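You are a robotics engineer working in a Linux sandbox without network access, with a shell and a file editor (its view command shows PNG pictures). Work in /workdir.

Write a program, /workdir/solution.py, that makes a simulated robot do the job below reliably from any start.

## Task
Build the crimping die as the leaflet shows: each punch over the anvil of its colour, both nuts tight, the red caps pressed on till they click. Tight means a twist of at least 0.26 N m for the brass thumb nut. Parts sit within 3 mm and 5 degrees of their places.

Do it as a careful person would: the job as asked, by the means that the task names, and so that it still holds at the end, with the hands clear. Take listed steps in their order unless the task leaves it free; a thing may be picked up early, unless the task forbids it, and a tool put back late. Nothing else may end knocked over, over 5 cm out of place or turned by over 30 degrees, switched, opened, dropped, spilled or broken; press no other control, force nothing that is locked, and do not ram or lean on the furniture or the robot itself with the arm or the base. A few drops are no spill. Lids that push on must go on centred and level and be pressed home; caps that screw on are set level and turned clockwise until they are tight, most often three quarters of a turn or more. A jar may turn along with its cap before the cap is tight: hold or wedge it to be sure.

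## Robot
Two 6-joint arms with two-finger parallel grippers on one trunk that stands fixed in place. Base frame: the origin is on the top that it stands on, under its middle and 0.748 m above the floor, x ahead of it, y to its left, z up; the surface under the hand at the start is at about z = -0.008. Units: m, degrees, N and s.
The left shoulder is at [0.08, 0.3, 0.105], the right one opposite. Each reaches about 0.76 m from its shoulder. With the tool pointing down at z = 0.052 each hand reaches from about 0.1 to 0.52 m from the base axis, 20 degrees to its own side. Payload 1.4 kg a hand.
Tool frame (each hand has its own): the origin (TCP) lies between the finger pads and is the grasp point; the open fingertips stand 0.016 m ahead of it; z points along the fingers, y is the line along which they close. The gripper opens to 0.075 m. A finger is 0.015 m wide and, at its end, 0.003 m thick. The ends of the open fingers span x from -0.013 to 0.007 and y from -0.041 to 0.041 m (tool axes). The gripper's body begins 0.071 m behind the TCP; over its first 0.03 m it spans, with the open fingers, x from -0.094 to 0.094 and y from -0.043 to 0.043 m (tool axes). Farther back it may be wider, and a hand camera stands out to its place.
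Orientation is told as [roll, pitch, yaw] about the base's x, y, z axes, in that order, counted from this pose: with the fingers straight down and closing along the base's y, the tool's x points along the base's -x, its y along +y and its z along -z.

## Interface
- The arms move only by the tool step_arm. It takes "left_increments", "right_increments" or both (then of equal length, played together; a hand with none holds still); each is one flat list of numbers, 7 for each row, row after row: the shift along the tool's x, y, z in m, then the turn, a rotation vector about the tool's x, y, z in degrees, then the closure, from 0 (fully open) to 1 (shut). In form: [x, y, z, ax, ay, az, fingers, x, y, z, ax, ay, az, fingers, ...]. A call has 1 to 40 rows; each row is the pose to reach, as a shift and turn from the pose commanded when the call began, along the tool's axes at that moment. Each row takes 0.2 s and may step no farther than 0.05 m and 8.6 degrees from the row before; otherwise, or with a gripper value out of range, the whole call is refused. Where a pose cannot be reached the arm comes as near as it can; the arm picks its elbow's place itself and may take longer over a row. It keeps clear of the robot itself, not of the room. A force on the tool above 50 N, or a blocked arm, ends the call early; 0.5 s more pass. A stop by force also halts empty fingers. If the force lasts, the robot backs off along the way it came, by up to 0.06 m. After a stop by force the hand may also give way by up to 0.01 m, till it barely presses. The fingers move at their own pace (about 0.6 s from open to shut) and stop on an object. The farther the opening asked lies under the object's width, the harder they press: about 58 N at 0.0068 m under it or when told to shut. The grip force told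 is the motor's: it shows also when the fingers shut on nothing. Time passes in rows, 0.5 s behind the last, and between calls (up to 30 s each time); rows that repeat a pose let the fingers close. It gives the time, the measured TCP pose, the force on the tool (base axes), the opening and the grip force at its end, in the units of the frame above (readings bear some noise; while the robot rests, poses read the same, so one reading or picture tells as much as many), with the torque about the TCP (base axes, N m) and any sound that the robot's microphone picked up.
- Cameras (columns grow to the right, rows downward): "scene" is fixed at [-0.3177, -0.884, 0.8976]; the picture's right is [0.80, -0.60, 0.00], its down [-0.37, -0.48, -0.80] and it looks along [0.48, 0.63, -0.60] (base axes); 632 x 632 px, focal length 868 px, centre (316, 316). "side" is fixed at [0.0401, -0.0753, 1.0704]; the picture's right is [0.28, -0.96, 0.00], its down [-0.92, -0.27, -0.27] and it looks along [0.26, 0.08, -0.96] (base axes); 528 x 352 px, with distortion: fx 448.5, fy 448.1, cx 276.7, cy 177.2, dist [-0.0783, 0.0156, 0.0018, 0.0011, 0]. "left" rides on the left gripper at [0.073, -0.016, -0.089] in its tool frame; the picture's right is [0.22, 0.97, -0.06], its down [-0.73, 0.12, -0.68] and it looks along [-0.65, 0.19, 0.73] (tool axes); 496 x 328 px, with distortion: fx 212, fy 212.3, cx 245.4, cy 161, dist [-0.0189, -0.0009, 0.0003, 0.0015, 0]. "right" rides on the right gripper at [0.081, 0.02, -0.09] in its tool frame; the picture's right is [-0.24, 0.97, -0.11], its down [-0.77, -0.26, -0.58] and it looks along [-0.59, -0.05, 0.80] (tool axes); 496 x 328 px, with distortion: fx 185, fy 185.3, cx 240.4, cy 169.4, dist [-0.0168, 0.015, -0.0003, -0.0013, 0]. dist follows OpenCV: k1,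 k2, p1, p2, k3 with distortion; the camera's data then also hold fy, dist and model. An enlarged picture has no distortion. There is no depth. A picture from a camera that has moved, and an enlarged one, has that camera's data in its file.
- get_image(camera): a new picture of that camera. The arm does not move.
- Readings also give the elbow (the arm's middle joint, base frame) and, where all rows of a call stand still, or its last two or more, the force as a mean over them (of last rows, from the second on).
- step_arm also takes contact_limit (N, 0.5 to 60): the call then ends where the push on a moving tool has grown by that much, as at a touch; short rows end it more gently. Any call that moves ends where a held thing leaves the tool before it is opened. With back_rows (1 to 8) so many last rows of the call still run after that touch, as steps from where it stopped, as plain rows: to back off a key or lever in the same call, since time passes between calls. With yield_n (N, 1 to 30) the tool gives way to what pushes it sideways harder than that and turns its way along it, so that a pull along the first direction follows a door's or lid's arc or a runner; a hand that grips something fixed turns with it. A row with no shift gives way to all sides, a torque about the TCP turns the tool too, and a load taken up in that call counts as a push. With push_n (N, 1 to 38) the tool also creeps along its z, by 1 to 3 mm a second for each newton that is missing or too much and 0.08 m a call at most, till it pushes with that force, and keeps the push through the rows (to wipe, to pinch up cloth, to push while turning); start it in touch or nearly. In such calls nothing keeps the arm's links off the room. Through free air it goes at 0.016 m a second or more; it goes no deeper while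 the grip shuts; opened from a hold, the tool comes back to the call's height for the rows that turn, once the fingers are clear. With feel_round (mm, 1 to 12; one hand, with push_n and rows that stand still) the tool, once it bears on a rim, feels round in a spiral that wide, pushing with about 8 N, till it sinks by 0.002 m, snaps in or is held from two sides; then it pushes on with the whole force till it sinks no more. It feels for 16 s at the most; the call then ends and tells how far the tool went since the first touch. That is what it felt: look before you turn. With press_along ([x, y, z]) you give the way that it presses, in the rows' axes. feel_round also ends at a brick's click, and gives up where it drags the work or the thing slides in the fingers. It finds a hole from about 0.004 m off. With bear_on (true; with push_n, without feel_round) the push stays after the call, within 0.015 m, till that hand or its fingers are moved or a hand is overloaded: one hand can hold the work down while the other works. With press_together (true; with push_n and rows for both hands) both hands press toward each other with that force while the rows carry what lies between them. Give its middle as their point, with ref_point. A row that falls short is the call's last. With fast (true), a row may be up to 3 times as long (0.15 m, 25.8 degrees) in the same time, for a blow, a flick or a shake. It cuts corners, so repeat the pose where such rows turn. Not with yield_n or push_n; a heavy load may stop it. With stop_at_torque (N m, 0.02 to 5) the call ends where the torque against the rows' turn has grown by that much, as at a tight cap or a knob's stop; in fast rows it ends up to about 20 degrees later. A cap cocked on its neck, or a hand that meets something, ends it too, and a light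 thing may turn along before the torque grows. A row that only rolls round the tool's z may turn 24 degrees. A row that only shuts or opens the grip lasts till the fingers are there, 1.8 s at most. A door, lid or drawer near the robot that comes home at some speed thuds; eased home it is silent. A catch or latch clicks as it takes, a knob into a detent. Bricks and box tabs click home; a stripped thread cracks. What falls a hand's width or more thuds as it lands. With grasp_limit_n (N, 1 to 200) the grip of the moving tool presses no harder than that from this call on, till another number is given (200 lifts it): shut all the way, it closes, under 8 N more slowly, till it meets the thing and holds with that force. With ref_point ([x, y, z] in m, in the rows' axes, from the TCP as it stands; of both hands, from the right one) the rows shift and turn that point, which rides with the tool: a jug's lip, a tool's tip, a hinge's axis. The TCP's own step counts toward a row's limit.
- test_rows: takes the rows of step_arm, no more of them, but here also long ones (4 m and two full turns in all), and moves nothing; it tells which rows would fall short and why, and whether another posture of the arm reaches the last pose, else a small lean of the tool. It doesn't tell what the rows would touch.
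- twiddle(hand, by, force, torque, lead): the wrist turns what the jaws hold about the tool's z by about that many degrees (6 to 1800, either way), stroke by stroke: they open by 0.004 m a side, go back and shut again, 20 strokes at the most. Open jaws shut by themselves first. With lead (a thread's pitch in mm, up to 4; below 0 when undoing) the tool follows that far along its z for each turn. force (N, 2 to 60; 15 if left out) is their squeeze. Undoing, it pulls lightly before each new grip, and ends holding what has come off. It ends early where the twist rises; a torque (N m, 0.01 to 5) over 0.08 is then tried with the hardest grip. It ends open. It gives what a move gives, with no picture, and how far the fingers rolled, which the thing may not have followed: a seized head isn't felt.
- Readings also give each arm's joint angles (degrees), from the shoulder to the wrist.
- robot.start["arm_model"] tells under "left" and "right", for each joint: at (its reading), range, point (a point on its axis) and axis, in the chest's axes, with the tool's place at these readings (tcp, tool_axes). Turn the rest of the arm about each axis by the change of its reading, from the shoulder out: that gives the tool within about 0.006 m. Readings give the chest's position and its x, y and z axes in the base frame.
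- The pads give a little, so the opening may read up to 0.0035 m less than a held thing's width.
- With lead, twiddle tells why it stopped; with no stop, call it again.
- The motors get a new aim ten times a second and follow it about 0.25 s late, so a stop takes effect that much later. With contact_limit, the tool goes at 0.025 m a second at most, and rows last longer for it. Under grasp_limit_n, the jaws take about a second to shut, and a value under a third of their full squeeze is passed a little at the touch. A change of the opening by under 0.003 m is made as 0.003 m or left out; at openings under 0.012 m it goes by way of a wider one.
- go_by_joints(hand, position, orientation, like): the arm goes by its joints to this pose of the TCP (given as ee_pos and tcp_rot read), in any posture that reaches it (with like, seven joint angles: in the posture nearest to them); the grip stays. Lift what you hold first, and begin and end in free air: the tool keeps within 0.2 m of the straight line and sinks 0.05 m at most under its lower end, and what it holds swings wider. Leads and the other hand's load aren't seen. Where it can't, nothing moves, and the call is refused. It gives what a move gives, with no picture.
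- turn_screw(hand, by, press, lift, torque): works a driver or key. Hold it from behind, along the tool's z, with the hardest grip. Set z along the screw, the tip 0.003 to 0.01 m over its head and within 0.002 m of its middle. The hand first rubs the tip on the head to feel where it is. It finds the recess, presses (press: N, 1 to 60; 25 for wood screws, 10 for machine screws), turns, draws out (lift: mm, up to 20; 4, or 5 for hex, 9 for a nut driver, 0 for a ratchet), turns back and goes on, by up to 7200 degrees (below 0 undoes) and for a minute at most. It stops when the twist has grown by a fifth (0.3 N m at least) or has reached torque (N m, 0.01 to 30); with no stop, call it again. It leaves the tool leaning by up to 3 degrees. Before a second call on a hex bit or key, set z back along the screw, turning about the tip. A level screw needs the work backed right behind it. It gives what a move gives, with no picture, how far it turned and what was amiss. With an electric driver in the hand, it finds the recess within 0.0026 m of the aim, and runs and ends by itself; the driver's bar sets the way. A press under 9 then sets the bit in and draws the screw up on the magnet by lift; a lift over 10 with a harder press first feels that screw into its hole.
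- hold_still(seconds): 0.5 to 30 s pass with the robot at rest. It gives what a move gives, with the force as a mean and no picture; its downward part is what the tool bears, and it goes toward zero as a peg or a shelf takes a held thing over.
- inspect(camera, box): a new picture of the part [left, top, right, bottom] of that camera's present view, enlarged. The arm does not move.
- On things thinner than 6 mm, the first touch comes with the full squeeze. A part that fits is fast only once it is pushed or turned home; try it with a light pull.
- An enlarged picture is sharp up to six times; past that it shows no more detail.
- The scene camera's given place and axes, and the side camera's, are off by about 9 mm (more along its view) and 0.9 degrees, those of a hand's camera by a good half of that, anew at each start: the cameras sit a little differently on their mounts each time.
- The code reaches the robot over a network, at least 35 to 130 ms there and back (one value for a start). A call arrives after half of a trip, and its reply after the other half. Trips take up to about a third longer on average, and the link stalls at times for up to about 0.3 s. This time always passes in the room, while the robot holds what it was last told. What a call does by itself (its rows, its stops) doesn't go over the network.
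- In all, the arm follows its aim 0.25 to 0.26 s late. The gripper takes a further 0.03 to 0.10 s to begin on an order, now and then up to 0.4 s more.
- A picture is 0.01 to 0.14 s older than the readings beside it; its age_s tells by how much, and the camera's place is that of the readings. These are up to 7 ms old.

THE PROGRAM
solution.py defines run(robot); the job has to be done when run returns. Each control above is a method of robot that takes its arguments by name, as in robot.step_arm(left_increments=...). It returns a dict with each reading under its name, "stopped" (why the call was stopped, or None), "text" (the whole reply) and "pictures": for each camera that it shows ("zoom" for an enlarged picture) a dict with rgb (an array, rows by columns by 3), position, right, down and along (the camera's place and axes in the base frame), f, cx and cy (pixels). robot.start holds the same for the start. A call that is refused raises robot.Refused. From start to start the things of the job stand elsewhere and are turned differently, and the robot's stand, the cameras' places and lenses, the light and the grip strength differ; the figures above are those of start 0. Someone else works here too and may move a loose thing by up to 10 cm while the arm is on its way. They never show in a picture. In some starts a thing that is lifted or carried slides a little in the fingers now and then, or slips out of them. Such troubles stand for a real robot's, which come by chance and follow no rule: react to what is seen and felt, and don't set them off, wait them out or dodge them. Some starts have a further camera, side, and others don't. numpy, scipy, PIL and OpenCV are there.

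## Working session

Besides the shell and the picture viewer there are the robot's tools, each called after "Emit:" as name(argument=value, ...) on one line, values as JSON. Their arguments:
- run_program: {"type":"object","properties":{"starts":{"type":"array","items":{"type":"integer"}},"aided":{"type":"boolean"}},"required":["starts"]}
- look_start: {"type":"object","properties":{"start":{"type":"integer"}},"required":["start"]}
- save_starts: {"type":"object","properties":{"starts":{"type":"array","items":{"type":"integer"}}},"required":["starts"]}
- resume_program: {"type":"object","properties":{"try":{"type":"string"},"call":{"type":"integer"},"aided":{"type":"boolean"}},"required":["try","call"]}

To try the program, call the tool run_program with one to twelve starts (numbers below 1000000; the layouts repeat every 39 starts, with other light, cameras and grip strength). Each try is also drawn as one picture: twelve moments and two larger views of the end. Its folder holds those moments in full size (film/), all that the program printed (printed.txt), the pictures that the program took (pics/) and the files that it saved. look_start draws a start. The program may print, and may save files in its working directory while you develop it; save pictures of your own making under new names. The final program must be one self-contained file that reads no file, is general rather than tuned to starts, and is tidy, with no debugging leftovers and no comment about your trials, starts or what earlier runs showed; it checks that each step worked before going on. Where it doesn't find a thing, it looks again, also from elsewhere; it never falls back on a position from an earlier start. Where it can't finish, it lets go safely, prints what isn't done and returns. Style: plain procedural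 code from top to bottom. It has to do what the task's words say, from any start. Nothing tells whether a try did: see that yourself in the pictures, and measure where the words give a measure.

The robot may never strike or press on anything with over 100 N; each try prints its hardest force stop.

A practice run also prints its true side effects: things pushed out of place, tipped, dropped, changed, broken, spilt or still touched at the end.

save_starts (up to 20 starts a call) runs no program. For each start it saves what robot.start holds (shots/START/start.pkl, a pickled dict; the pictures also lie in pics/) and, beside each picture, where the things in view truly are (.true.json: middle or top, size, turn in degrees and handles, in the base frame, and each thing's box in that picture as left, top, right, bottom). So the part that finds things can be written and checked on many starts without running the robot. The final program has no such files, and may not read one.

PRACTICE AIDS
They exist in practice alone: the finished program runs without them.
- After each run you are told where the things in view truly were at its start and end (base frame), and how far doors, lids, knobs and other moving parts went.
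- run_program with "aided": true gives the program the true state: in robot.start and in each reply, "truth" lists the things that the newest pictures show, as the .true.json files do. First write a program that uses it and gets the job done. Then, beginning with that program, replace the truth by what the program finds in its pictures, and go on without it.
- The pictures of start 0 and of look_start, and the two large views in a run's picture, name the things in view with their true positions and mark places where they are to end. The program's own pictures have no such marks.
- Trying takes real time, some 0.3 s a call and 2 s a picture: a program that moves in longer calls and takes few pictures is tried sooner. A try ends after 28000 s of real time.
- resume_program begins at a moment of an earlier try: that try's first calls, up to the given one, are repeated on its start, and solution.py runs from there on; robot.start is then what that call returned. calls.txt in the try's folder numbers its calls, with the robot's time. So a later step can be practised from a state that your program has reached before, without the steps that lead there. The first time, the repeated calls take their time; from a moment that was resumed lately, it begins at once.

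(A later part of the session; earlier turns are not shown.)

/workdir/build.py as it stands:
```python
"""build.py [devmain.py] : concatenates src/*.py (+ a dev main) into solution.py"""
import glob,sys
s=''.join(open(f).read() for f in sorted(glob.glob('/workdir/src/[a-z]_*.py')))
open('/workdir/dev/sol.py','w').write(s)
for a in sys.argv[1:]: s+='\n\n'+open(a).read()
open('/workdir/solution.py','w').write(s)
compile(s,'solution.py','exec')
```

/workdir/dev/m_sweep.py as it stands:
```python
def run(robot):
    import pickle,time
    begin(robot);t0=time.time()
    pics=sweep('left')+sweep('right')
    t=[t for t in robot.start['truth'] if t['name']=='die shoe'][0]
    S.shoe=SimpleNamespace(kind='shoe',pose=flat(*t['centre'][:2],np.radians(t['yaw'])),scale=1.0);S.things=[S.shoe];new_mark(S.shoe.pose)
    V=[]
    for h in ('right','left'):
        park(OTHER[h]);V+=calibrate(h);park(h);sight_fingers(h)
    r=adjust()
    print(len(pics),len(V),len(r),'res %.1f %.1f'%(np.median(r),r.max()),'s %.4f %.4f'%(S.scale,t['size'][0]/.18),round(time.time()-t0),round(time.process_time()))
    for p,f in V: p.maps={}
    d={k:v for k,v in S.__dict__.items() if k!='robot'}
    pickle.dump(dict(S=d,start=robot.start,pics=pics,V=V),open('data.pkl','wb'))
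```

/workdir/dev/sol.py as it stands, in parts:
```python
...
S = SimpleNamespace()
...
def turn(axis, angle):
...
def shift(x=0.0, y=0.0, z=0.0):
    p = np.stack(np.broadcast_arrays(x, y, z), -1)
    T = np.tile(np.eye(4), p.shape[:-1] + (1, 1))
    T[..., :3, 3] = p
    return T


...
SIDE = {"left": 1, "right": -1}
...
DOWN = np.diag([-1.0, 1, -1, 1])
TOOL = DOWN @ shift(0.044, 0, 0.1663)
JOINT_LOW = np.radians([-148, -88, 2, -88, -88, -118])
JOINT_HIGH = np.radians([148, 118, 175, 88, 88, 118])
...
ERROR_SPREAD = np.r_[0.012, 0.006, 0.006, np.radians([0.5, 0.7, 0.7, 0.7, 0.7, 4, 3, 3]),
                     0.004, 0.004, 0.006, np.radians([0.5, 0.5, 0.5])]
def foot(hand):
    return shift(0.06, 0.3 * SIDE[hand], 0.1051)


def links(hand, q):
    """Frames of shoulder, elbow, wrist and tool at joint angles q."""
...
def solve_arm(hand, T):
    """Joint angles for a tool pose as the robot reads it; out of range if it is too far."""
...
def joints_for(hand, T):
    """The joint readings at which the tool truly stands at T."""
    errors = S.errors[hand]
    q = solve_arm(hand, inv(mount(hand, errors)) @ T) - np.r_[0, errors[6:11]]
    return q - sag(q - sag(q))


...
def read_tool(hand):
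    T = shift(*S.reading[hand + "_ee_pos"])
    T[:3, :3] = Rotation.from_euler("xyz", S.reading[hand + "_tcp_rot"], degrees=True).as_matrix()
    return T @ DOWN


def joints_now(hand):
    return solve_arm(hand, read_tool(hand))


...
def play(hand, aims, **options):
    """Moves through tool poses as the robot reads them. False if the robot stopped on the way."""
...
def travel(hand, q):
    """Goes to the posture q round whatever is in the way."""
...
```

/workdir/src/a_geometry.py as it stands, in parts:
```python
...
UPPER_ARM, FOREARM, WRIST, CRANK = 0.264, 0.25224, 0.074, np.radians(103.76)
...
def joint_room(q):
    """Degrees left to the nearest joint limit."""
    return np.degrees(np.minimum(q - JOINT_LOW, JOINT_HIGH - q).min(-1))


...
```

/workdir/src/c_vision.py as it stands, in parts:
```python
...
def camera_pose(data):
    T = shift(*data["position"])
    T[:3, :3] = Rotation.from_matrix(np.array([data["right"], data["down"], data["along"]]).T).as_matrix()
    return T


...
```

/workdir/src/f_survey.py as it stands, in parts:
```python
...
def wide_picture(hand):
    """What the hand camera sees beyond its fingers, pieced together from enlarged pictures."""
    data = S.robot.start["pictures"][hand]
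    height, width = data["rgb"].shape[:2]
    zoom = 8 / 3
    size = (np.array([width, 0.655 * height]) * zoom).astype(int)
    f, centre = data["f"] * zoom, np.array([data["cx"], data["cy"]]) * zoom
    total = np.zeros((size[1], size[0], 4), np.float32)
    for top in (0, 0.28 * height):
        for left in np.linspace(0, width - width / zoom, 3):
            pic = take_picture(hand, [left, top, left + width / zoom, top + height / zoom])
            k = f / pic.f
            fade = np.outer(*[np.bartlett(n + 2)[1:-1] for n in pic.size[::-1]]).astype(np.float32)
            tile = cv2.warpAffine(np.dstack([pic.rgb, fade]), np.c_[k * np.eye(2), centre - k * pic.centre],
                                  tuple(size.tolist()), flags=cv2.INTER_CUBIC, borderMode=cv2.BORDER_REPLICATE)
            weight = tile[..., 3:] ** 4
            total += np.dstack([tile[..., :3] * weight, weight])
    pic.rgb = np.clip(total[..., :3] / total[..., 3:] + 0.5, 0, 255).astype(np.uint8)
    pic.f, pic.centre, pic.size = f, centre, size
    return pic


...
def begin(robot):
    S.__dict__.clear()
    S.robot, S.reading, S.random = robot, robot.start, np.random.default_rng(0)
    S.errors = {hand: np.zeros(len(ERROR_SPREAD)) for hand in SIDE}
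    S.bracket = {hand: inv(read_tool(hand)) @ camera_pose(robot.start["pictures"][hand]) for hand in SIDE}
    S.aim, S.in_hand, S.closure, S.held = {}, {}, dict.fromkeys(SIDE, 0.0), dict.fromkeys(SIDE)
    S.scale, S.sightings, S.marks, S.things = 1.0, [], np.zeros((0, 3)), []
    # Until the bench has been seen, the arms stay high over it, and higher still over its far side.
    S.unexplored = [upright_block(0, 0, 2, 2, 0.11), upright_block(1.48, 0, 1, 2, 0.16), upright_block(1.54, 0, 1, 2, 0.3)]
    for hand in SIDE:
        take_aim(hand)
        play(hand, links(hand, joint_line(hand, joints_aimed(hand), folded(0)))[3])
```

```bash
cd /workdir && python3 - <<'E'
import re
p='src/a_geometry.py';s=open(p).read()
s=s.replace("[-148, -88, 2, -88","[-148, -88, 34, -88");open(p,'w').write(s)
E
python3 build.py dev/m_sweep.py && cd dev && python3 - <<'E'
from sol import *
r=np.random.default_rng(0)
q=r.uniform(JOINT_LOW,JOINT_HIGH,(20000,6))
q2=solve_arm('left',links('left',q)[3])
bad=abs(q-q2).max(1)>1e-6
print(bad.mean()); print(np.degrees(q[bad][:8]).round()); print(np.degrees(q2[bad][:8]).round())
w=links('left',q)[2]; 
M=inv(foot('left'))@links('left',q)[3]@inv(TOOL)
rr=M[:,0,3]*np.cos(q[:,0])+M[:,1,3]*np.sin(q[:,0])
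print((bad&(rr>0.03)).sum(), np.degrees(q[bad&(rr>0.03)][:5]).round())
E
df -h /workdir | tail -1; du -sh /workdir/runs
```

```text
0.19945
[[  41.  -32.   40.  -85.   55.   97.]
 [ 106.  -81.  137.  -57.   64.   10.]
 [ -59.   -1.   38.  -66.   30.   35.]
 [  -4.   95.  166.  -25.   13.  -42.]
 [ -49.  -57.   97.   52.  -47. -106.]
 [ -28.  -47.   47.   14.  -35.   41.]
 [-104.  112.  159.   57.   -4.  -63.]
 [ 115.  -41.   52.  -37.   15.   13.]]
[[-139.   -2.   50.   30.  -55.  -83.]
 [ -74.  -48.  140.  -91.  -64. -170.]
 [ -59.   -1.   38.  294.   30.   35.]
 [ 176. -220.  162.  181.  -13.  138.]
 [ 131.  -32.  101.  199.   47.   74.]
 [ 152.    4.   60.  282.   35. -139.]
 [  76. -234.  158.  107.    4.  117.]
 [ -65.   -4.   60.  -29.  -15. -167.]]
264 [[-59.  -1.  38. -66.  30.  35.]
 [  6.  -0.  40. -54.  78. -80.]
 [ 27. -45. 120. -86. -68. -80.]
 [ 87.   3.  40. -55. -72. -39.]
 [127. -21.  79. -83.  35. -93.]]
/dev/vda        252G  2.0G   80G   3% /
471M	/workdir/runs
```

```bash
cd /workdir && python3 - <<'E'
p='src/a_geometry.py';s=open(p).read()
s=s.replace('''    """Degrees left to the nearest joint limit."""
    return np.degrees(np.minimum(q - JOINT_LOW, JOINT_HIGH - q).min(-1))''','''    """Degrees left to the nearest joint limit, or till the wrist nears the arm's own axis."""
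    out = UPPER_ARM * np.sin(q[..., 1]) + FOREARM * np.cos(q[..., 1] + q[..., 2] - CRANK) - 0.04
    return np.degrees(np.minimum(np.minimum(q - JOINT_LOW, JOINT_HIGH - q).min(-1), out / UPPER_ARM))''');open(p,'w').write(s)
E
python3 build.py dev/m_sweep.py
```

```text
(no output)
```

Emit:
run_program(starts=[17,11,0,9], aided=true)

```text
start 17: the program ran to its end; ended at 184 s after 248 calls; force stops 0; side effects: none; picture: runs/008_start17/film.png
truly, at the start (base frame, m): die shoe middle [0.004, -0.468, 0.043], turned 9.0 degrees; black anvil middle [0.282, 0.045, 0.009], turned 77.0 degrees; black punch middle [0.402, -0.273, 0.014], turned -173.0 degrees; gold anvil middle [0.027, 0.088, 0.009], turned 142.0 degrees; gold punch middle [0.253, -0.478, 0.014], turned 72.0 degrees; white terminal guide middle [0.509, -0.45, 0.002], turned -23.0 degrees; stop collar middle [0.221, -0.356, 0.002], turned 124.0 degrees; green die spring middle [0.369, -0.085, 0.01], turned 90.0 degrees; stop collar middle [0.216, -0.224, 0.002], turned 161.0 degrees; green die spring middle [0.309, 0.001, 0.01], turned -79.0 degrees; blue punch plate middle [0.306, -0.316, 0.014], turned -73.0 degrees; clamp bridge middle [0.36, 0.088, 0.007], turned 125.0 degrees; brass thumb nut middle [0.307, -0.607, 0.002], turned -21.0 degrees; red pillar cap middle [0.261, -0.552, 0.0], turned -35.0 degrees; brass thumb nut middle [0.292, 0.123, 0.002], turned 109.0 degrees; red pillar cap middle [0.091, -0.091, 0.0], turned 44.0 degrees
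truly, at the end (base frame, m): die shoe middle [0.004, -0.468, 0.043], turned 9.0 degrees; black anvil middle [0.282, 0.045, 0.009], turned 77.0 degrees; black punch middle [0.402, -0.273, 0.014], turned -173.0 degrees; gold anvil middle [0.027, 0.088, 0.009], turned 142.0 degrees; gold punch middle [0.253, -0.478, 0.014], turned 72.0 degrees; white terminal guide middle [0.509, -0.45, 0.002], turned -23.0 degrees; stop collar middle [0.221, -0.356, 0.002], turned 124.0 degrees; green die spring middle [0.369, -0.085, 0.01], turned 90.0 degrees; stop collar middle [0.216, -0.224, 0.002], turned 161.0 degrees; green die spring middle [0.309, 0.001, 0.01], turned -79.0 degrees; blue punch plate middle [0.306, -0.316, 0.014], turned -73.0 degrees; clamp bridge middle [0.36, 0.088, 0.007], turned 125.0 degrees; brass thumb nut middle [0.307, -0.607, 0.002], turned -21.0 degrees; red pillar cap middle [0.261, -0.552, 0.0], turned -35.0 degrees; brass thumb nut middle [0.292, 0.123, 0.002], turned 109.0 degrees; red pillar cap middle [0.091, -0.091, 0.0], turned 44.0 degrees
26 18 22 res 1.9 4.5 s 0.9859 0.9833 158 12

start 11: the program ran to its end; ended at 170 s after 240 calls; force stops 0; side effects: none; picture: runs/008_start11/film.png
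truly, at the start (base frame, m): die shoe middle [0.395, -0.051, 0.04], turned 178.0 degrees; black anvil middle [0.268, 0.06, 0.008], turned 105.0 degrees; black punch middle [0.485, -0.237, 0.012], turned -129.0 degrees; gold anvil middle [0.16, 0.205, 0.008], turned -29.0 degrees; gold punch middle [0.268, -0.193, 0.012], turned 89.0 degrees; white terminal guide middle [0.262, -0.143, 0.001], turned 133.0 degrees; stop collar middle [0.353, -0.411, 0.001], turned -23.0 degrees; green die spring middle [0.322, 0.038, 0.009], turned 126.0 degrees; stop collar middle [0.192, -0.393, 0.001], turned -156.0 degrees; green die spring middle [0.201, -0.009, 0.009], turned 100.0 degrees; blue punch plate middle [0.147, -0.179, 0.012], turned -109.0 degrees; clamp bridge middle [0.523, -0.422, 0.006], turned 12.0 degrees; brass thumb nut middle [0.244, 0.232, 0.001], turned -60.0 degrees; red pillar cap middle [0.398, 0.12, -0.001], turned -17.0 degrees; brass thumb nut middle [0.387, -0.333, 0.001], turned 163.0 degrees; red pillar cap middle [0.383, -0.261, -0.001], turned 113.0 degrees
truly, at the end (base frame, m): die shoe middle [0.395, -0.051, 0.04], turned 178.0 degrees; black anvil middle [0.268, 0.06, 0.008], turned 105.0 degrees; black punch middle [0.485, -0.237, 0.012], turned -129.0 degrees; gold anvil middle [0.16, 0.205, 0.008], turned -29.0 degrees; gold punch middle [0.268, -0.193, 0.012], turned 89.0 degrees; white terminal guide middle [0.262, -0.143, 0.001], turned 133.0 degrees; stop collar middle [0.353, -0.411, 0.001], turned -23.0 degrees; green die spring middle [0.322, 0.038, 0.009], turned 126.0 degrees; stop collar middle [0.192, -0.393, 0.001], turned -156.0 degrees; green die spring middle [0.201, -0.009, 0.009], turned 100.0 degrees; blue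 punch plate middle [0.147, -0.179, 0.012], turned -109.0 degrees; clamp bridge middle [0.523, -0.422, 0.006], turned 12.0 degrees; brass thumb nut middle [0.244, 0.232, 0.001], turned -60.0 degrees; red pillar cap middle [0.398, 0.12, -0.001], turned -17.0 degrees; brass thumb nut middle [0.387, -0.333, 0.001], turned 163.0 degrees; red pillar cap middle [0.383, -0.261, -0.001], turned 113.0 degrees
26 18 22 res 1.6 3.1 s 0.9483 0.9444 149 11

start 0: the program ran to its end; ended at 163 s after 240 calls; force stops 0; side effects: none; picture: runs/008_start0/film.png
truly, at the start (base frame, m): die shoe middle [0.282, -0.013, 0.043], turned -95.0 degrees; black anvil middle [0.314, 0.403, 0.008], turned -134.0 degrees; black punch middle [0.437, -0.226, 0.013], turned 137.0 degrees; gold anvil middle [0.374, 0.22, 0.008], turned -53.0 degrees; gold punch middle [0.535, -0.215, 0.013], turned -7.0 degrees; white terminal guide middle [0.308, 0.192, 0.001], turned -68.0 degrees; stop collar middle [0.141, 0.14, 0.001], turned 162.0 degrees; green die spring middle [0.238, 0.181, 0.009], turned 164.0 degrees; stop collar middle [0.177, 0.069, 0.001], turned -36.0 degrees; green die spring middle [0.27, 0.114, 0.009], turned 8.0 degrees; blue punch plate middle [0.383, -0.074, 0.013], turned 84.0 degrees; clamp bridge middle [0.371, -0.415, 0.006], turned -62.0 degrees; brass thumb nut middle [0.321, 0.114, 0.001], turned -58.0 degrees; red pillar cap middle [0.144, -0.069, -0.001], turned 71.0 degrees; brass thumb nut middle [0.242, -0.207, 0.001], turned -78.0 degrees; red pillar cap middle [0.259, -0.137, -0.001], turned 137.0 degrees
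truly, at the end (base frame, m): die shoe middle [0.282, -0.013, 0.043], turned -95.0 degrees; black anvil middle [0.314, 0.403, 0.008], turned -134.0 degrees; black punch middle [0.437, -0.226, 0.013], turned 137.0 degrees; gold anvil middle [0.374, 0.22, 0.008], turned -53.0 degrees; gold punch middle [0.535, -0.215, 0.013], turned -7.0 degrees; white terminal guide middle [0.308, 0.192, 0.001], turned -68.0 degrees; stop collar middle [0.141, 0.14, 0.001], turned 162.0 degrees; green die spring middle [0.238, 0.181, 0.009], turned 164.0 degrees; stop collar middle [0.177, 0.069, 0.001], turned -36.0 degrees; green die spring middle [0.27, 0.114, 0.009], turned 8.0 degrees; blue punch plate middle [0.383, -0.074, 0.013], turned 84.0 degrees; clamp bridge middle [0.371, -0.415, 0.006], turned -62.0 degrees; brass thumb nut middle [0.321, 0.114, 0.001], turned -58.0 degrees; red pillar cap middle [0.144, -0.069, -0.001], turned 71.0 degrees; brass thumb nut middle [0.242, -0.207, 0.001], turned -78.0 degrees; red pillar cap middle [0.259, -0.137, -0.001], turned 137.0 degrees
26 18 22 res 1.5 7.1 s 1.0236 1.0222 148 11

start 9: the program ran to its end; ended at 171 s after 239 calls; force stops 0; side effects: none; picture: runs/008_start9/film.png
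truly, at the start (base frame, m): die shoe middle [0.375, -0.257, 0.048], turned -91.0 degrees; black anvil middle [0.182, -0.246, 0.014], turned 113.0 degrees; black punch middle [0.466, -0.371, 0.018], turned 179.0 degrees; gold anvil middle [0.386, -0.049, 0.014], turned -85.0 degrees; gold punch middle [0.28, -0.409, 0.018], turned -156.0 degrees; white terminal guide middle [0.268, -0.262, 0.007], turned 141.0 degrees; stop collar middle [0.208, -0.185, 0.007], turned 59.0 degrees; green die spring middle [0.444, 0.158, 0.015], turned -77.0 degrees; stop collar middle [0.27, -0.364, 0.007], turned 99.0 degrees; green die spring middle [0.267, 0.115, 0.015], turned -155.0 degrees; blue punch plate middle [0.475, -0.207, 0.019], turned 97.0 degrees; clamp bridge middle [0.156, -0.436, 0.012], turned 22.0 degrees; brass thumb nut middle [0.338, 0.004, 0.007], turned -158.0 degrees; red pillar cap middle [0.44, -0.06, 0.005], turned -30.0 degrees; brass thumb nut middle [0.327, -0.426, 0.007], turned -7.0 degrees; red pillar cap middle [0.2, -0.347, 0.005], turned -137.0 degrees
truly, at the end (base frame, m): die shoe middle [0.375, -0.257, 0.048], turned -91.0 degrees; black anvil middle [0.182, -0.246, 0.014], turned 113.0 degrees; black punch middle [0.466, -0.371, 0.018], turned 179.0 degrees; gold anvil middle [0.386, -0.049, 0.014], turned -85.0 degrees; gold punch middle [0.28, -0.409, 0.018], turned -156.0 degrees; white terminal guide middle [0.268, -0.262, 0.007], turned 141.0 degrees; stop collar middle [0.208, -0.185, 0.007], turned 59.0 degrees; green die spring middle [0.444, 0.158, 0.015], turned -77.0 degrees; stop collar middle [0.27, -0.364, 0.007], turned 99.0 degrees; green die spring middle [0.267, 0.115, 0.015], turned -155.0 degrees; blue punch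 plate middle [0.475, -0.207, 0.019], turned 97.0 degrees; clamp bridge middle [0.156, -0.436, 0.012], turned 22.0 degrees; brass thumb nut middle [0.338, 0.004, 0.007], turned -158.0 degrees; red pillar cap middle [0.44, -0.06, 0.005], turned -30.0 degrees; brass thumb nut middle [0.327, -0.426, 0.007], turned -7.0 degrees; red pillar cap middle [0.2, -0.347, 0.005], turned -137.0 degrees
26 18 22 res 1.8 5.5 s 1.0031 1.0056 148 12
```

```bash
cd /workdir && python3 - <<'E'
for p in ('src/c_vision.py','src/f_survey.py'):
    s=open(p).read()
    s=s.replace('data = S.robot.start["pictures"][hand]','data = S.cameras[hand]')
    s=s.replace('''    S.errors = {hand: np.zeros(len(ERROR_SPREAD)) for hand in SIDE}
    S.bracket = {hand: inv(read_tool(hand)) @ camera_pose(robot.start["pictures"][hand]) for hand in SIDE}''','''    S.errors = {hand: np.zeros(len(ERROR_SPREAD)) for hand in SIDE}
    S.cameras = robot.start["pictures"]
    S.bracket = {hand: inv(read_tool(hand)) @ camera_pose(S.cameras[hand]) for hand in SIDE}''')
    open(p,'w').write(s)
E
cat > dev/m_fric.py <<'E'
def run(robot):
    import pickle
    d=pickle.load(open('/workdir/runs/008_start0/data.pkl','rb'))
    S.__dict__.update(d['S']);S.robot=robot;S.cameras=d['start']['pictures']
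    S.reading=robot.hold_still(seconds=0.5)
    h='left'
    T=shift(0.36,0.15,0.10)@turn(2,0.5)@DOWN
    q=joints_for(h,T);S.unexplored=[]
    print(travel(h,q))
    L=[]
    for a in list(np.arange(0,1.01,0.1))+list(np.arange(0.9,-1.01,-0.1))+list(np.arange(-0.9,0.01,0.1))+[0,0,.5,.5,0,0,-.5,-.5,0,0]:
        qq=q+np.radians(a)*np.array([1,1,-1,2,2,2])
        play(h,[links(h,qq)[3]])
        L.append(np.r_[a,np.degrees(joints_now(h)-qq),S.reading[h+'_ft_force'],S.reading[h+'_ft_torque']])
    np.save('fr.npy',L);print(S.reading['text'])
E
python3 build.py dev/m_fric.py; tail -3 runs/008_start0/calls.txt
```

```text
238 161.9 s inspect
239 163.1 s step_arm
240 163.1 s inspect
```

Emit:
resume_program(try="008_start0", call=239, aided=true)

```text
start 0: the program ran to its end; ended at 206 s after 53 calls; force stops 0; side effects: none; picture: runs/009_start0/film.png
truly, at the start (base frame, m): die shoe middle [0.282, -0.013, 0.043], turned -95.0 degrees; black anvil middle [0.314, 0.403, 0.008], turned -134.0 degrees; black punch middle [0.437, -0.226, 0.013], turned 137.0 degrees; gold anvil middle [0.374, 0.22, 0.008], turned -53.0 degrees; gold punch middle [0.535, -0.215, 0.013], turned -7.0 degrees; white terminal guide middle [0.308, 0.192, 0.001], turned -68.0 degrees; stop collar middle [0.141, 0.14, 0.001], turned 162.0 degrees; green die spring middle [0.238, 0.181, 0.009], turned 164.0 degrees; stop collar middle [0.177, 0.069, 0.001], turned -36.0 degrees; green die spring middle [0.27, 0.114, 0.009], turned 8.0 degrees; blue punch plate middle [0.383, -0.074, 0.013], turned 84.0 degrees; clamp bridge middle [0.371, -0.415, 0.006], turned -62.0 degrees; brass thumb nut middle [0.321, 0.114, 0.001], turned -58.0 degrees; red pillar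 cap middle [0.144, -0.069, -0.001], turned 71.0 degrees; brass thumb nut middle [0.242, -0.207, 0.001], turned -78.0 degrees; red pillar cap middle [0.259, -0.137, -0.001], turned 137.0 degrees
truly, at the end (base frame, m): die shoe middle [0.282, -0.013, 0.043], turned -95.0 degrees; black anvil middle [0.314, 0.403, 0.008], turned -134.0 degrees; black punch middle [0.437, -0.226, 0.013], turned 137.0 degrees; gold anvil middle [0.374, 0.22, 0.008], turned -53.0 degrees; gold punch middle [0.535, -0.215, 0.013], turned -7.0 degrees; white terminal guide middle [0.308, 0.192, 0.001], turned -68.0 degrees; stop collar middle [0.141, 0.14, 0.001], turned 162.0 degrees; green die spring middle [0.238, 0.181, 0.009], turned 164.0 degrees; stop collar middle [0.177, 0.069, 0.001], turned -36.0 degrees; green die spring middle [0.27, 0.114, 0.009], turned 8.0 degrees; blue punch plate middle [0.383, -0.074, 0.013], turned 84.0 degrees; clamp bridge middle [0.371, -0.415, 0.006], turned -62.0 degrees; brass thumb nut middle [0.321, 0.114, 0.001], turned -58.0 degrees; red pillar cap middle [0.144, -0.069, -0.001], turned 71.0 degrees; brass thumb nut middle [0.242, -0.207, 0.001], turned -78.0 degrees; red pillar cap middle [0.259, -0.137, -0.001], turned 137.0 degrees
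True
time_s: 206.4
left_ee_pos: [0.3638, 0.1579, 0.0902]
left_tcp_rot: [2.6, -0.9, 24.3]
left_ft_force: [-1.4, 0.2, -0.4]
left_mean force: [-0.5, -0.18, -0.34]
left_ft_torque: [0.0, -0.01, -0.02]
left_width: 0.0749
left_finger_force: 0.0
left_joint angles: [20.9, 22.1, 0.0, 86.0, 73.2, 92.5, 45.3]
left_elbow: [0.171, 0.2568, 0.3501]
right_ee_pos: [0.262, -0.4106, 0.266]
right_tcp_rot: [-0.2, -33.9, -28.3]
right_ft_force: [0.9, 0.3, 0.4]
right_mean force: [0.42, 0.23, 0.22]
right_ft_torque: [-0.01, -0.02, -0.02]
right_width: 0.0749
right_finger_force: 0.0
right_joint angles: [-28.6, -21.7, 0.0, 91.8, 75.9, 90.0, -0.3]
right_elbow: [-0.0078, -0.2629, 0.3499]
left joints allow a turn about the tool's z of: [170.0, -70.0]
chest position: [0.0, -0.0001, 0.1051]
chest axes: [[1.0, 0.0, 0.0], [0.0, 1.0, 0.0], [0.0, 0.0, 1.0]]
```

```bash
cd /workdir && python3 -c "
import numpy as np
np.set_printoptions(suppress=True,precision=2,linewidth=150)
L=np.load('runs/009_start0/fr.npy');print(L[[0,1,2,4,7,10,11,12,13,14,16,20,25,30,31,32,33,35,40,41,42,43,44,45,46,47,48]])"; head -3 runs/009_start0/calls.txt; tail -1 runs/009_start0/calls.txt
```

```text
[[ 0.    0.19 -0.1  -0.13  0.03 -0.23 -0.39 -2.4   0.1  -0.4  -0.01  0.03 -0.02]
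 [ 0.1  -0.03 -0.22  0.01 -0.15 -0.02  0.05 -0.6   0.4   1.    0.02  0.    0.  ]
 [ 0.2   0.11 -0.08  0.03 -0.31 -0.3  -0.09 -6.2   2.8  -2.1   0.01 -0.02 -0.05]
 [ 0.4   0.02  0.16 -0.41  0.24 -0.29 -0.18 -1.3   0.9  -1.1  -0.04  0.    0.01]
 [ 0.7   0.04  0.02 -0.18  0.09 -0.43 -0.27 -1.9  -0.6  -1.1  -0.04  0.01  0.04]
 [ 1.    0.06 -0.12  0.08 -0.15 -0.23 -0.32 -0.4   0.4   0.6   0.02  0.01  0.03]
 [ 0.9   0.07 -0.07  0.03  0.05 -0.03 -0.13  0.3   0.7  -0.7  -0.03  0.   -0.02]
 [ 0.8   0.07  0.06 -0.04 -0.1   0.04  0.05  2.1  -0.3   0.5   0.01  0.01 -0.02]
 [ 0.7   0.1   0.2  -0.07  0.07  0.31  0.33  1.7  -0.7   0.8   0.    0.03 -0.03]
 [ 0.6   0.22  0.19 -0.07  0.15  0.04 -0.03 -0.5  -0.9  -0.3  -0.01 -0.03  0.02]
 [ 0.4   0.29  0.41 -0.34  0.26  0.05 -0.22  1.   -0.1   0.4   0.05  0.02 -0.02]
 [ 0.    0.29  0.45 -0.31  0.24  0.04 -0.17  1.6  -0.8   0.8   0.02 -0.01  0.02]
 [-0.5   0.17  0.29 -0.03  0.02  0.15 -0.1   1.9  -0.1  -0.2   0.03  0.03 -0.01]
 [-1.    0.07  0.38 -0.24  0.22  0.36  0.18 -2.8   1.4  -0.2   0.    0.04  0.04]
 [-0.9  -0.05  0.35 -0.26  0.28  0.23 -0.   -0.3   0.2   0.5  -0.04 -0.01  0.01]
 [-0.8   0.02  0.18 -0.05 -0.03 -0.04  0.04  0.6  -0.7   0.4  -0.06  0.03 -0.01]
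 [-0.7  -0.05  0.04  0.17 -0.25 -0.17 -0.2   0.4  -0.6  -0.7   0.01 -0.01  0.  ]
 [-0.5   0.03 -0.04  0.24 -0.2  -0.14 -0.17 -2.2  -1.1  -0.8  -0.02  0.    0.02]
 [-0.   -0.04 -0.12 -0.07 -0.15 -0.23 -0.37  2.5  -1.9   0.3   0.01  0.02 -0.01]
 [ 0.    0.   -0.07 -0.12 -0.08 -0.16 -0.3  -0.2  -0.3  -0.2  -0.02 -0.01  0.02]
 [ 0.    0.   -0.07 -0.12 -0.08 -0.16 -0.3   0.5  -0.6   0.2  -0.02 -0.05 -0.01]
 [ 0.5  -0.01  0.03 -0.22  0.13 -0.08 -0.23  2.8  -1.8   0.3   0.04 -0.05  0.  ]
 [ 0.5  -0.02 -0.05 -0.08 -0.06 -0.08 -0.12 -0.4  -0.3   0.2   0.03  0.05  0.01]
 [ 0.    0.15  0.46 -0.42  0.15  0.24  0.27  2.3  -0.5  -0.3   0.04 -0.02  0.01]
 [ 0.    0.13  0.52 -0.48  0.23  0.31  0.29  1.3  -0.8  -0.1   0.03 -0.03 -0.02]
 [-0.5   0.19  0.28 -0.18  0.18  0.14  0.18 -2.3   1.9  -0.9  -0.03 -0.01  0.05]
 [-0.5   0.05  0.28 -0.18  0.27  0.21  0.13 -0.7   0.   -0.1  -0.02  0.03 -0.02]]
1 1.3 s go_by_joints
2 3.0 s step_arm
3 3.8 s go_by_joints
292 206.4 s step_arm
```

```bash
cd /workdir && python3 - <<'E'
p='dev/m_fric.py';s=open(p).read()
s=s.replace("L.append(np.r_[a,np.degrees(joints_now(h)-qq),S.reading[h+'_ft_force'],S.reading[h+'_ft_torque']])","""j=np.array(S.reading[h+'_joint angles']);L.append(np.r_[a,np.degrees(qq),j,1000*(read_tool(h)-S.aim[h])[:3,3],np.degrees(joints_now(h))])""").replace(";print(S.reading['text'])","")
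open(p,'w').write(s)
E
python3 build.py dev/m_fric.py; grep -n "joint" dev/kin.py | head
```

```text
(no output)
```

Emit:
resume_program(try="008_start0", call=239, aided=true)

```text
start 0: the program ran to its end; ended at 206 s after 53 calls; force stops 0; side effects: none; picture: runs/010_start0/film.png
truly, at the start (base frame, m): die shoe middle [0.282, -0.013, 0.043], turned -95.0 degrees; black anvil middle [0.314, 0.403, 0.008], turned -134.0 degrees; black punch middle [0.437, -0.226, 0.013], turned 137.0 degrees; gold anvil middle [0.374, 0.22, 0.008], turned -53.0 degrees; gold punch middle [0.535, -0.215, 0.013], turned -7.0 degrees; white terminal guide middle [0.308, 0.192, 0.001], turned -68.0 degrees; stop collar middle [0.141, 0.14, 0.001], turned 162.0 degrees; green die spring middle [0.238, 0.181, 0.009], turned 164.0 degrees; stop collar middle [0.177, 0.069, 0.001], turned -36.0 degrees; green die spring middle [0.27, 0.114, 0.009], turned 8.0 degrees; blue punch plate middle [0.383, -0.074, 0.013], turned 84.0 degrees; clamp bridge middle [0.371, -0.415, 0.006], turned -62.0 degrees; brass thumb nut middle [0.321, 0.114, 0.001], turned -58.0 degrees; red pillar cap middle [0.144, -0.069, -0.001], turned 71.0 degrees; brass thumb nut middle [0.242, -0.207, 0.001], turned -78.0 degrees; red pillar cap middle [0.259, -0.137, -0.001], turned 137.0 degrees
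truly, at the end (base frame, m): die shoe middle [0.282, -0.013, 0.043], turned -95.0 degrees; black anvil middle [0.314, 0.403, 0.008], turned -134.0 degrees; black punch middle [0.437, -0.226, 0.013], turned 137.0 degrees; gold anvil middle [0.374, 0.22, 0.008], turned -53.0 degrees; gold punch middle [0.535, -0.215, 0.013], turned -7.0 degrees; white terminal guide middle [0.308, 0.192, 0.001], turned -68.0 degrees; stop collar middle [0.141, 0.14, 0.001], turned 162.0 degrees; green die spring middle [0.238, 0.181, 0.009], turned 164.0 degrees; stop collar middle [0.177, 0.069, 0.001], turned -36.0 degrees; green die spring middle [0.27, 0.114, 0.009], turned 8.0 degrees; blue punch plate middle [0.383, -0.074, 0.013], turned 84.0 degrees; clamp bridge middle [0.371, -0.415, 0.006], turned -62.0 degrees; brass thumb nut middle [0.321, 0.114, 0.001], turned -58.0 degrees; red pillar cap middle [0.144, -0.069, -0.001], turned 71.0 degrees; brass thumb nut middle [0.242, -0.207, 0.001], turned -78.0 degrees; red pillar cap middle [0.259, -0.137, -0.001], turned 137.0 degrees
True
```

```bash
cd /workdir/dev && python3 -c "
from sol import *
np.set_printoptions(suppress=True,precision=2,linewidth=150)
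L=np.load('../runs/010_start0/fr.npy')
print(L[0])
j=L[:,7:14];qj=np.c_[-j[:,0],j[:,1],j[:,3],j[:,4],j[:,5]-90,j[:,6]]
d=qj-L[:,17:];print(d.mean(0),d.std(0))
pj=1000*(links('left',np.radians(qj))[3]-links('left',np.radians(L[:,1:7]))[3])[:,:3,3]
print(np.c_[L[:,0],qj-L[:,1:7],L[:,14:17],pj][[0,1,2,4,7,10,11,12,13,14,16,20,25,30,31,32,33,35,40,41,43,44,45,46]])
"
```

```text
[  0.   -21.03  22.21  85.86  73.49   2.84  45.59  20.8   22.1    0.    85.8   73.4   92.6   45.2    0.56   0.48   1.15 -20.84  22.11  85.73  73.51
   2.61  45.2 ]
[-0.    0.01  0.01  0.   -0.   -0.  ] [0.04 0.05 0.06 0.06 0.04 0.04]
[[ 0.    0.23 -0.11 -0.06 -0.09 -0.24 -0.39  0.56  0.48  1.15  0.8   0.61  0.86]
 [ 0.1  -0.07 -0.21  0.04 -0.19 -0.04  0.01  0.53 -0.51  1.08  0.39 -0.71  0.87]
 [ 0.2   0.13 -0.11  0.14 -0.29 -0.34 -0.19  1.   -0.6   0.21  0.45 -0.31  0.01]
 [ 0.4  -0.07  0.19 -0.36  0.21 -0.24 -0.09  0.45 -0.87  0.96  0.18 -1.19  0.51]
 [ 0.7   0.03 -0.01 -0.16  0.01 -0.44 -0.29 -0.   -0.94  0.81  0.14 -1.07  0.8 ]
 [ 1.    0.03 -0.11  0.04 -0.09 -0.24 -0.39  0.07 -0.21  0.34 -0.12 -0.3   0.47]
 [ 0.9   0.03 -0.01 -0.16  0.11 -0.04 -0.09 -0.22  0.48  0.33  0.21  0.04  0.72]
 [ 0.8   0.03  0.09 -0.06 -0.09  0.06  0.11  0.79  0.27 -0.28  0.72  0.05 -0.39]
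 [ 0.7   0.13  0.19 -0.06  0.01  0.26  0.31  0.6   1.16 -0.89  0.8   1.16 -0.94]
 [ 0.6   0.23  0.19 -0.06  0.11  0.06  0.01  0.21  1.45 -0.71  0.34  1.48 -0.78]
 [ 0.4   0.33  0.39 -0.26  0.11  0.06 -0.19  0.95  1.73 -0.84  1.32  1.86 -1.13]
 [ 0.    0.33  0.49 -0.36  0.31  0.06 -0.19  0.96  1.68 -1.15  0.96  2.   -1.18]
 [-0.5   0.13  0.29 -0.06  0.01  0.16 -0.09  0.56  1.39 -1.55  0.59  1.15 -1.46]
 [-1.    0.03  0.39 -0.26  0.21  0.36  0.11  0.72  1.19 -1.22  0.66  1.   -1.24]
 [-0.9  -0.07  0.29 -0.16  0.21  0.26  0.01  0.06  0.42 -0.86 -0.14  0.43 -1.02]
 [-0.8   0.03  0.19 -0.06  0.01  0.06  0.01  0.31 -0.16 -0.81  0.29  0.27 -0.87]
 [-0.7  -0.07  0.09  0.14 -0.29 -0.14 -0.19 -0.15 -0.64 -0.95  0.1  -0.8  -1.15]
 [-0.5   0.03 -0.11  0.34 -0.29 -0.14 -0.19 -0.34 -0.01 -0.75 -0.44  0.04 -0.82]
 [-0.   -0.07 -0.01 -0.16 -0.09 -0.24 -0.29  0.46 -0.92  0.95  0.49 -1.2   0.68]
 [ 0.    0.03 -0.01 -0.16 -0.09 -0.24 -0.39  0.56 -0.52  0.85  0.7  -0.6   0.69]
 [ 0.5   0.03 -0.01 -0.16  0.01 -0.14 -0.19  0.23 -0.26  0.78  0.48 -0.32  0.69]
 [ 0.5  -0.07 -0.01 -0.06  0.01 -0.04 -0.09  0.43 -0.46  0.58 -0.05 -0.48  0.28]
 [ 0.    0.13  0.49 -0.46  0.21  0.26  0.21  1.76  0.88 -0.95  1.62  0.89 -0.97]
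 [ 0.    0.13  0.49 -0.46  0.21  0.26  0.21  1.76  0.98 -1.05  1.62  0.89 -0.97]]
```

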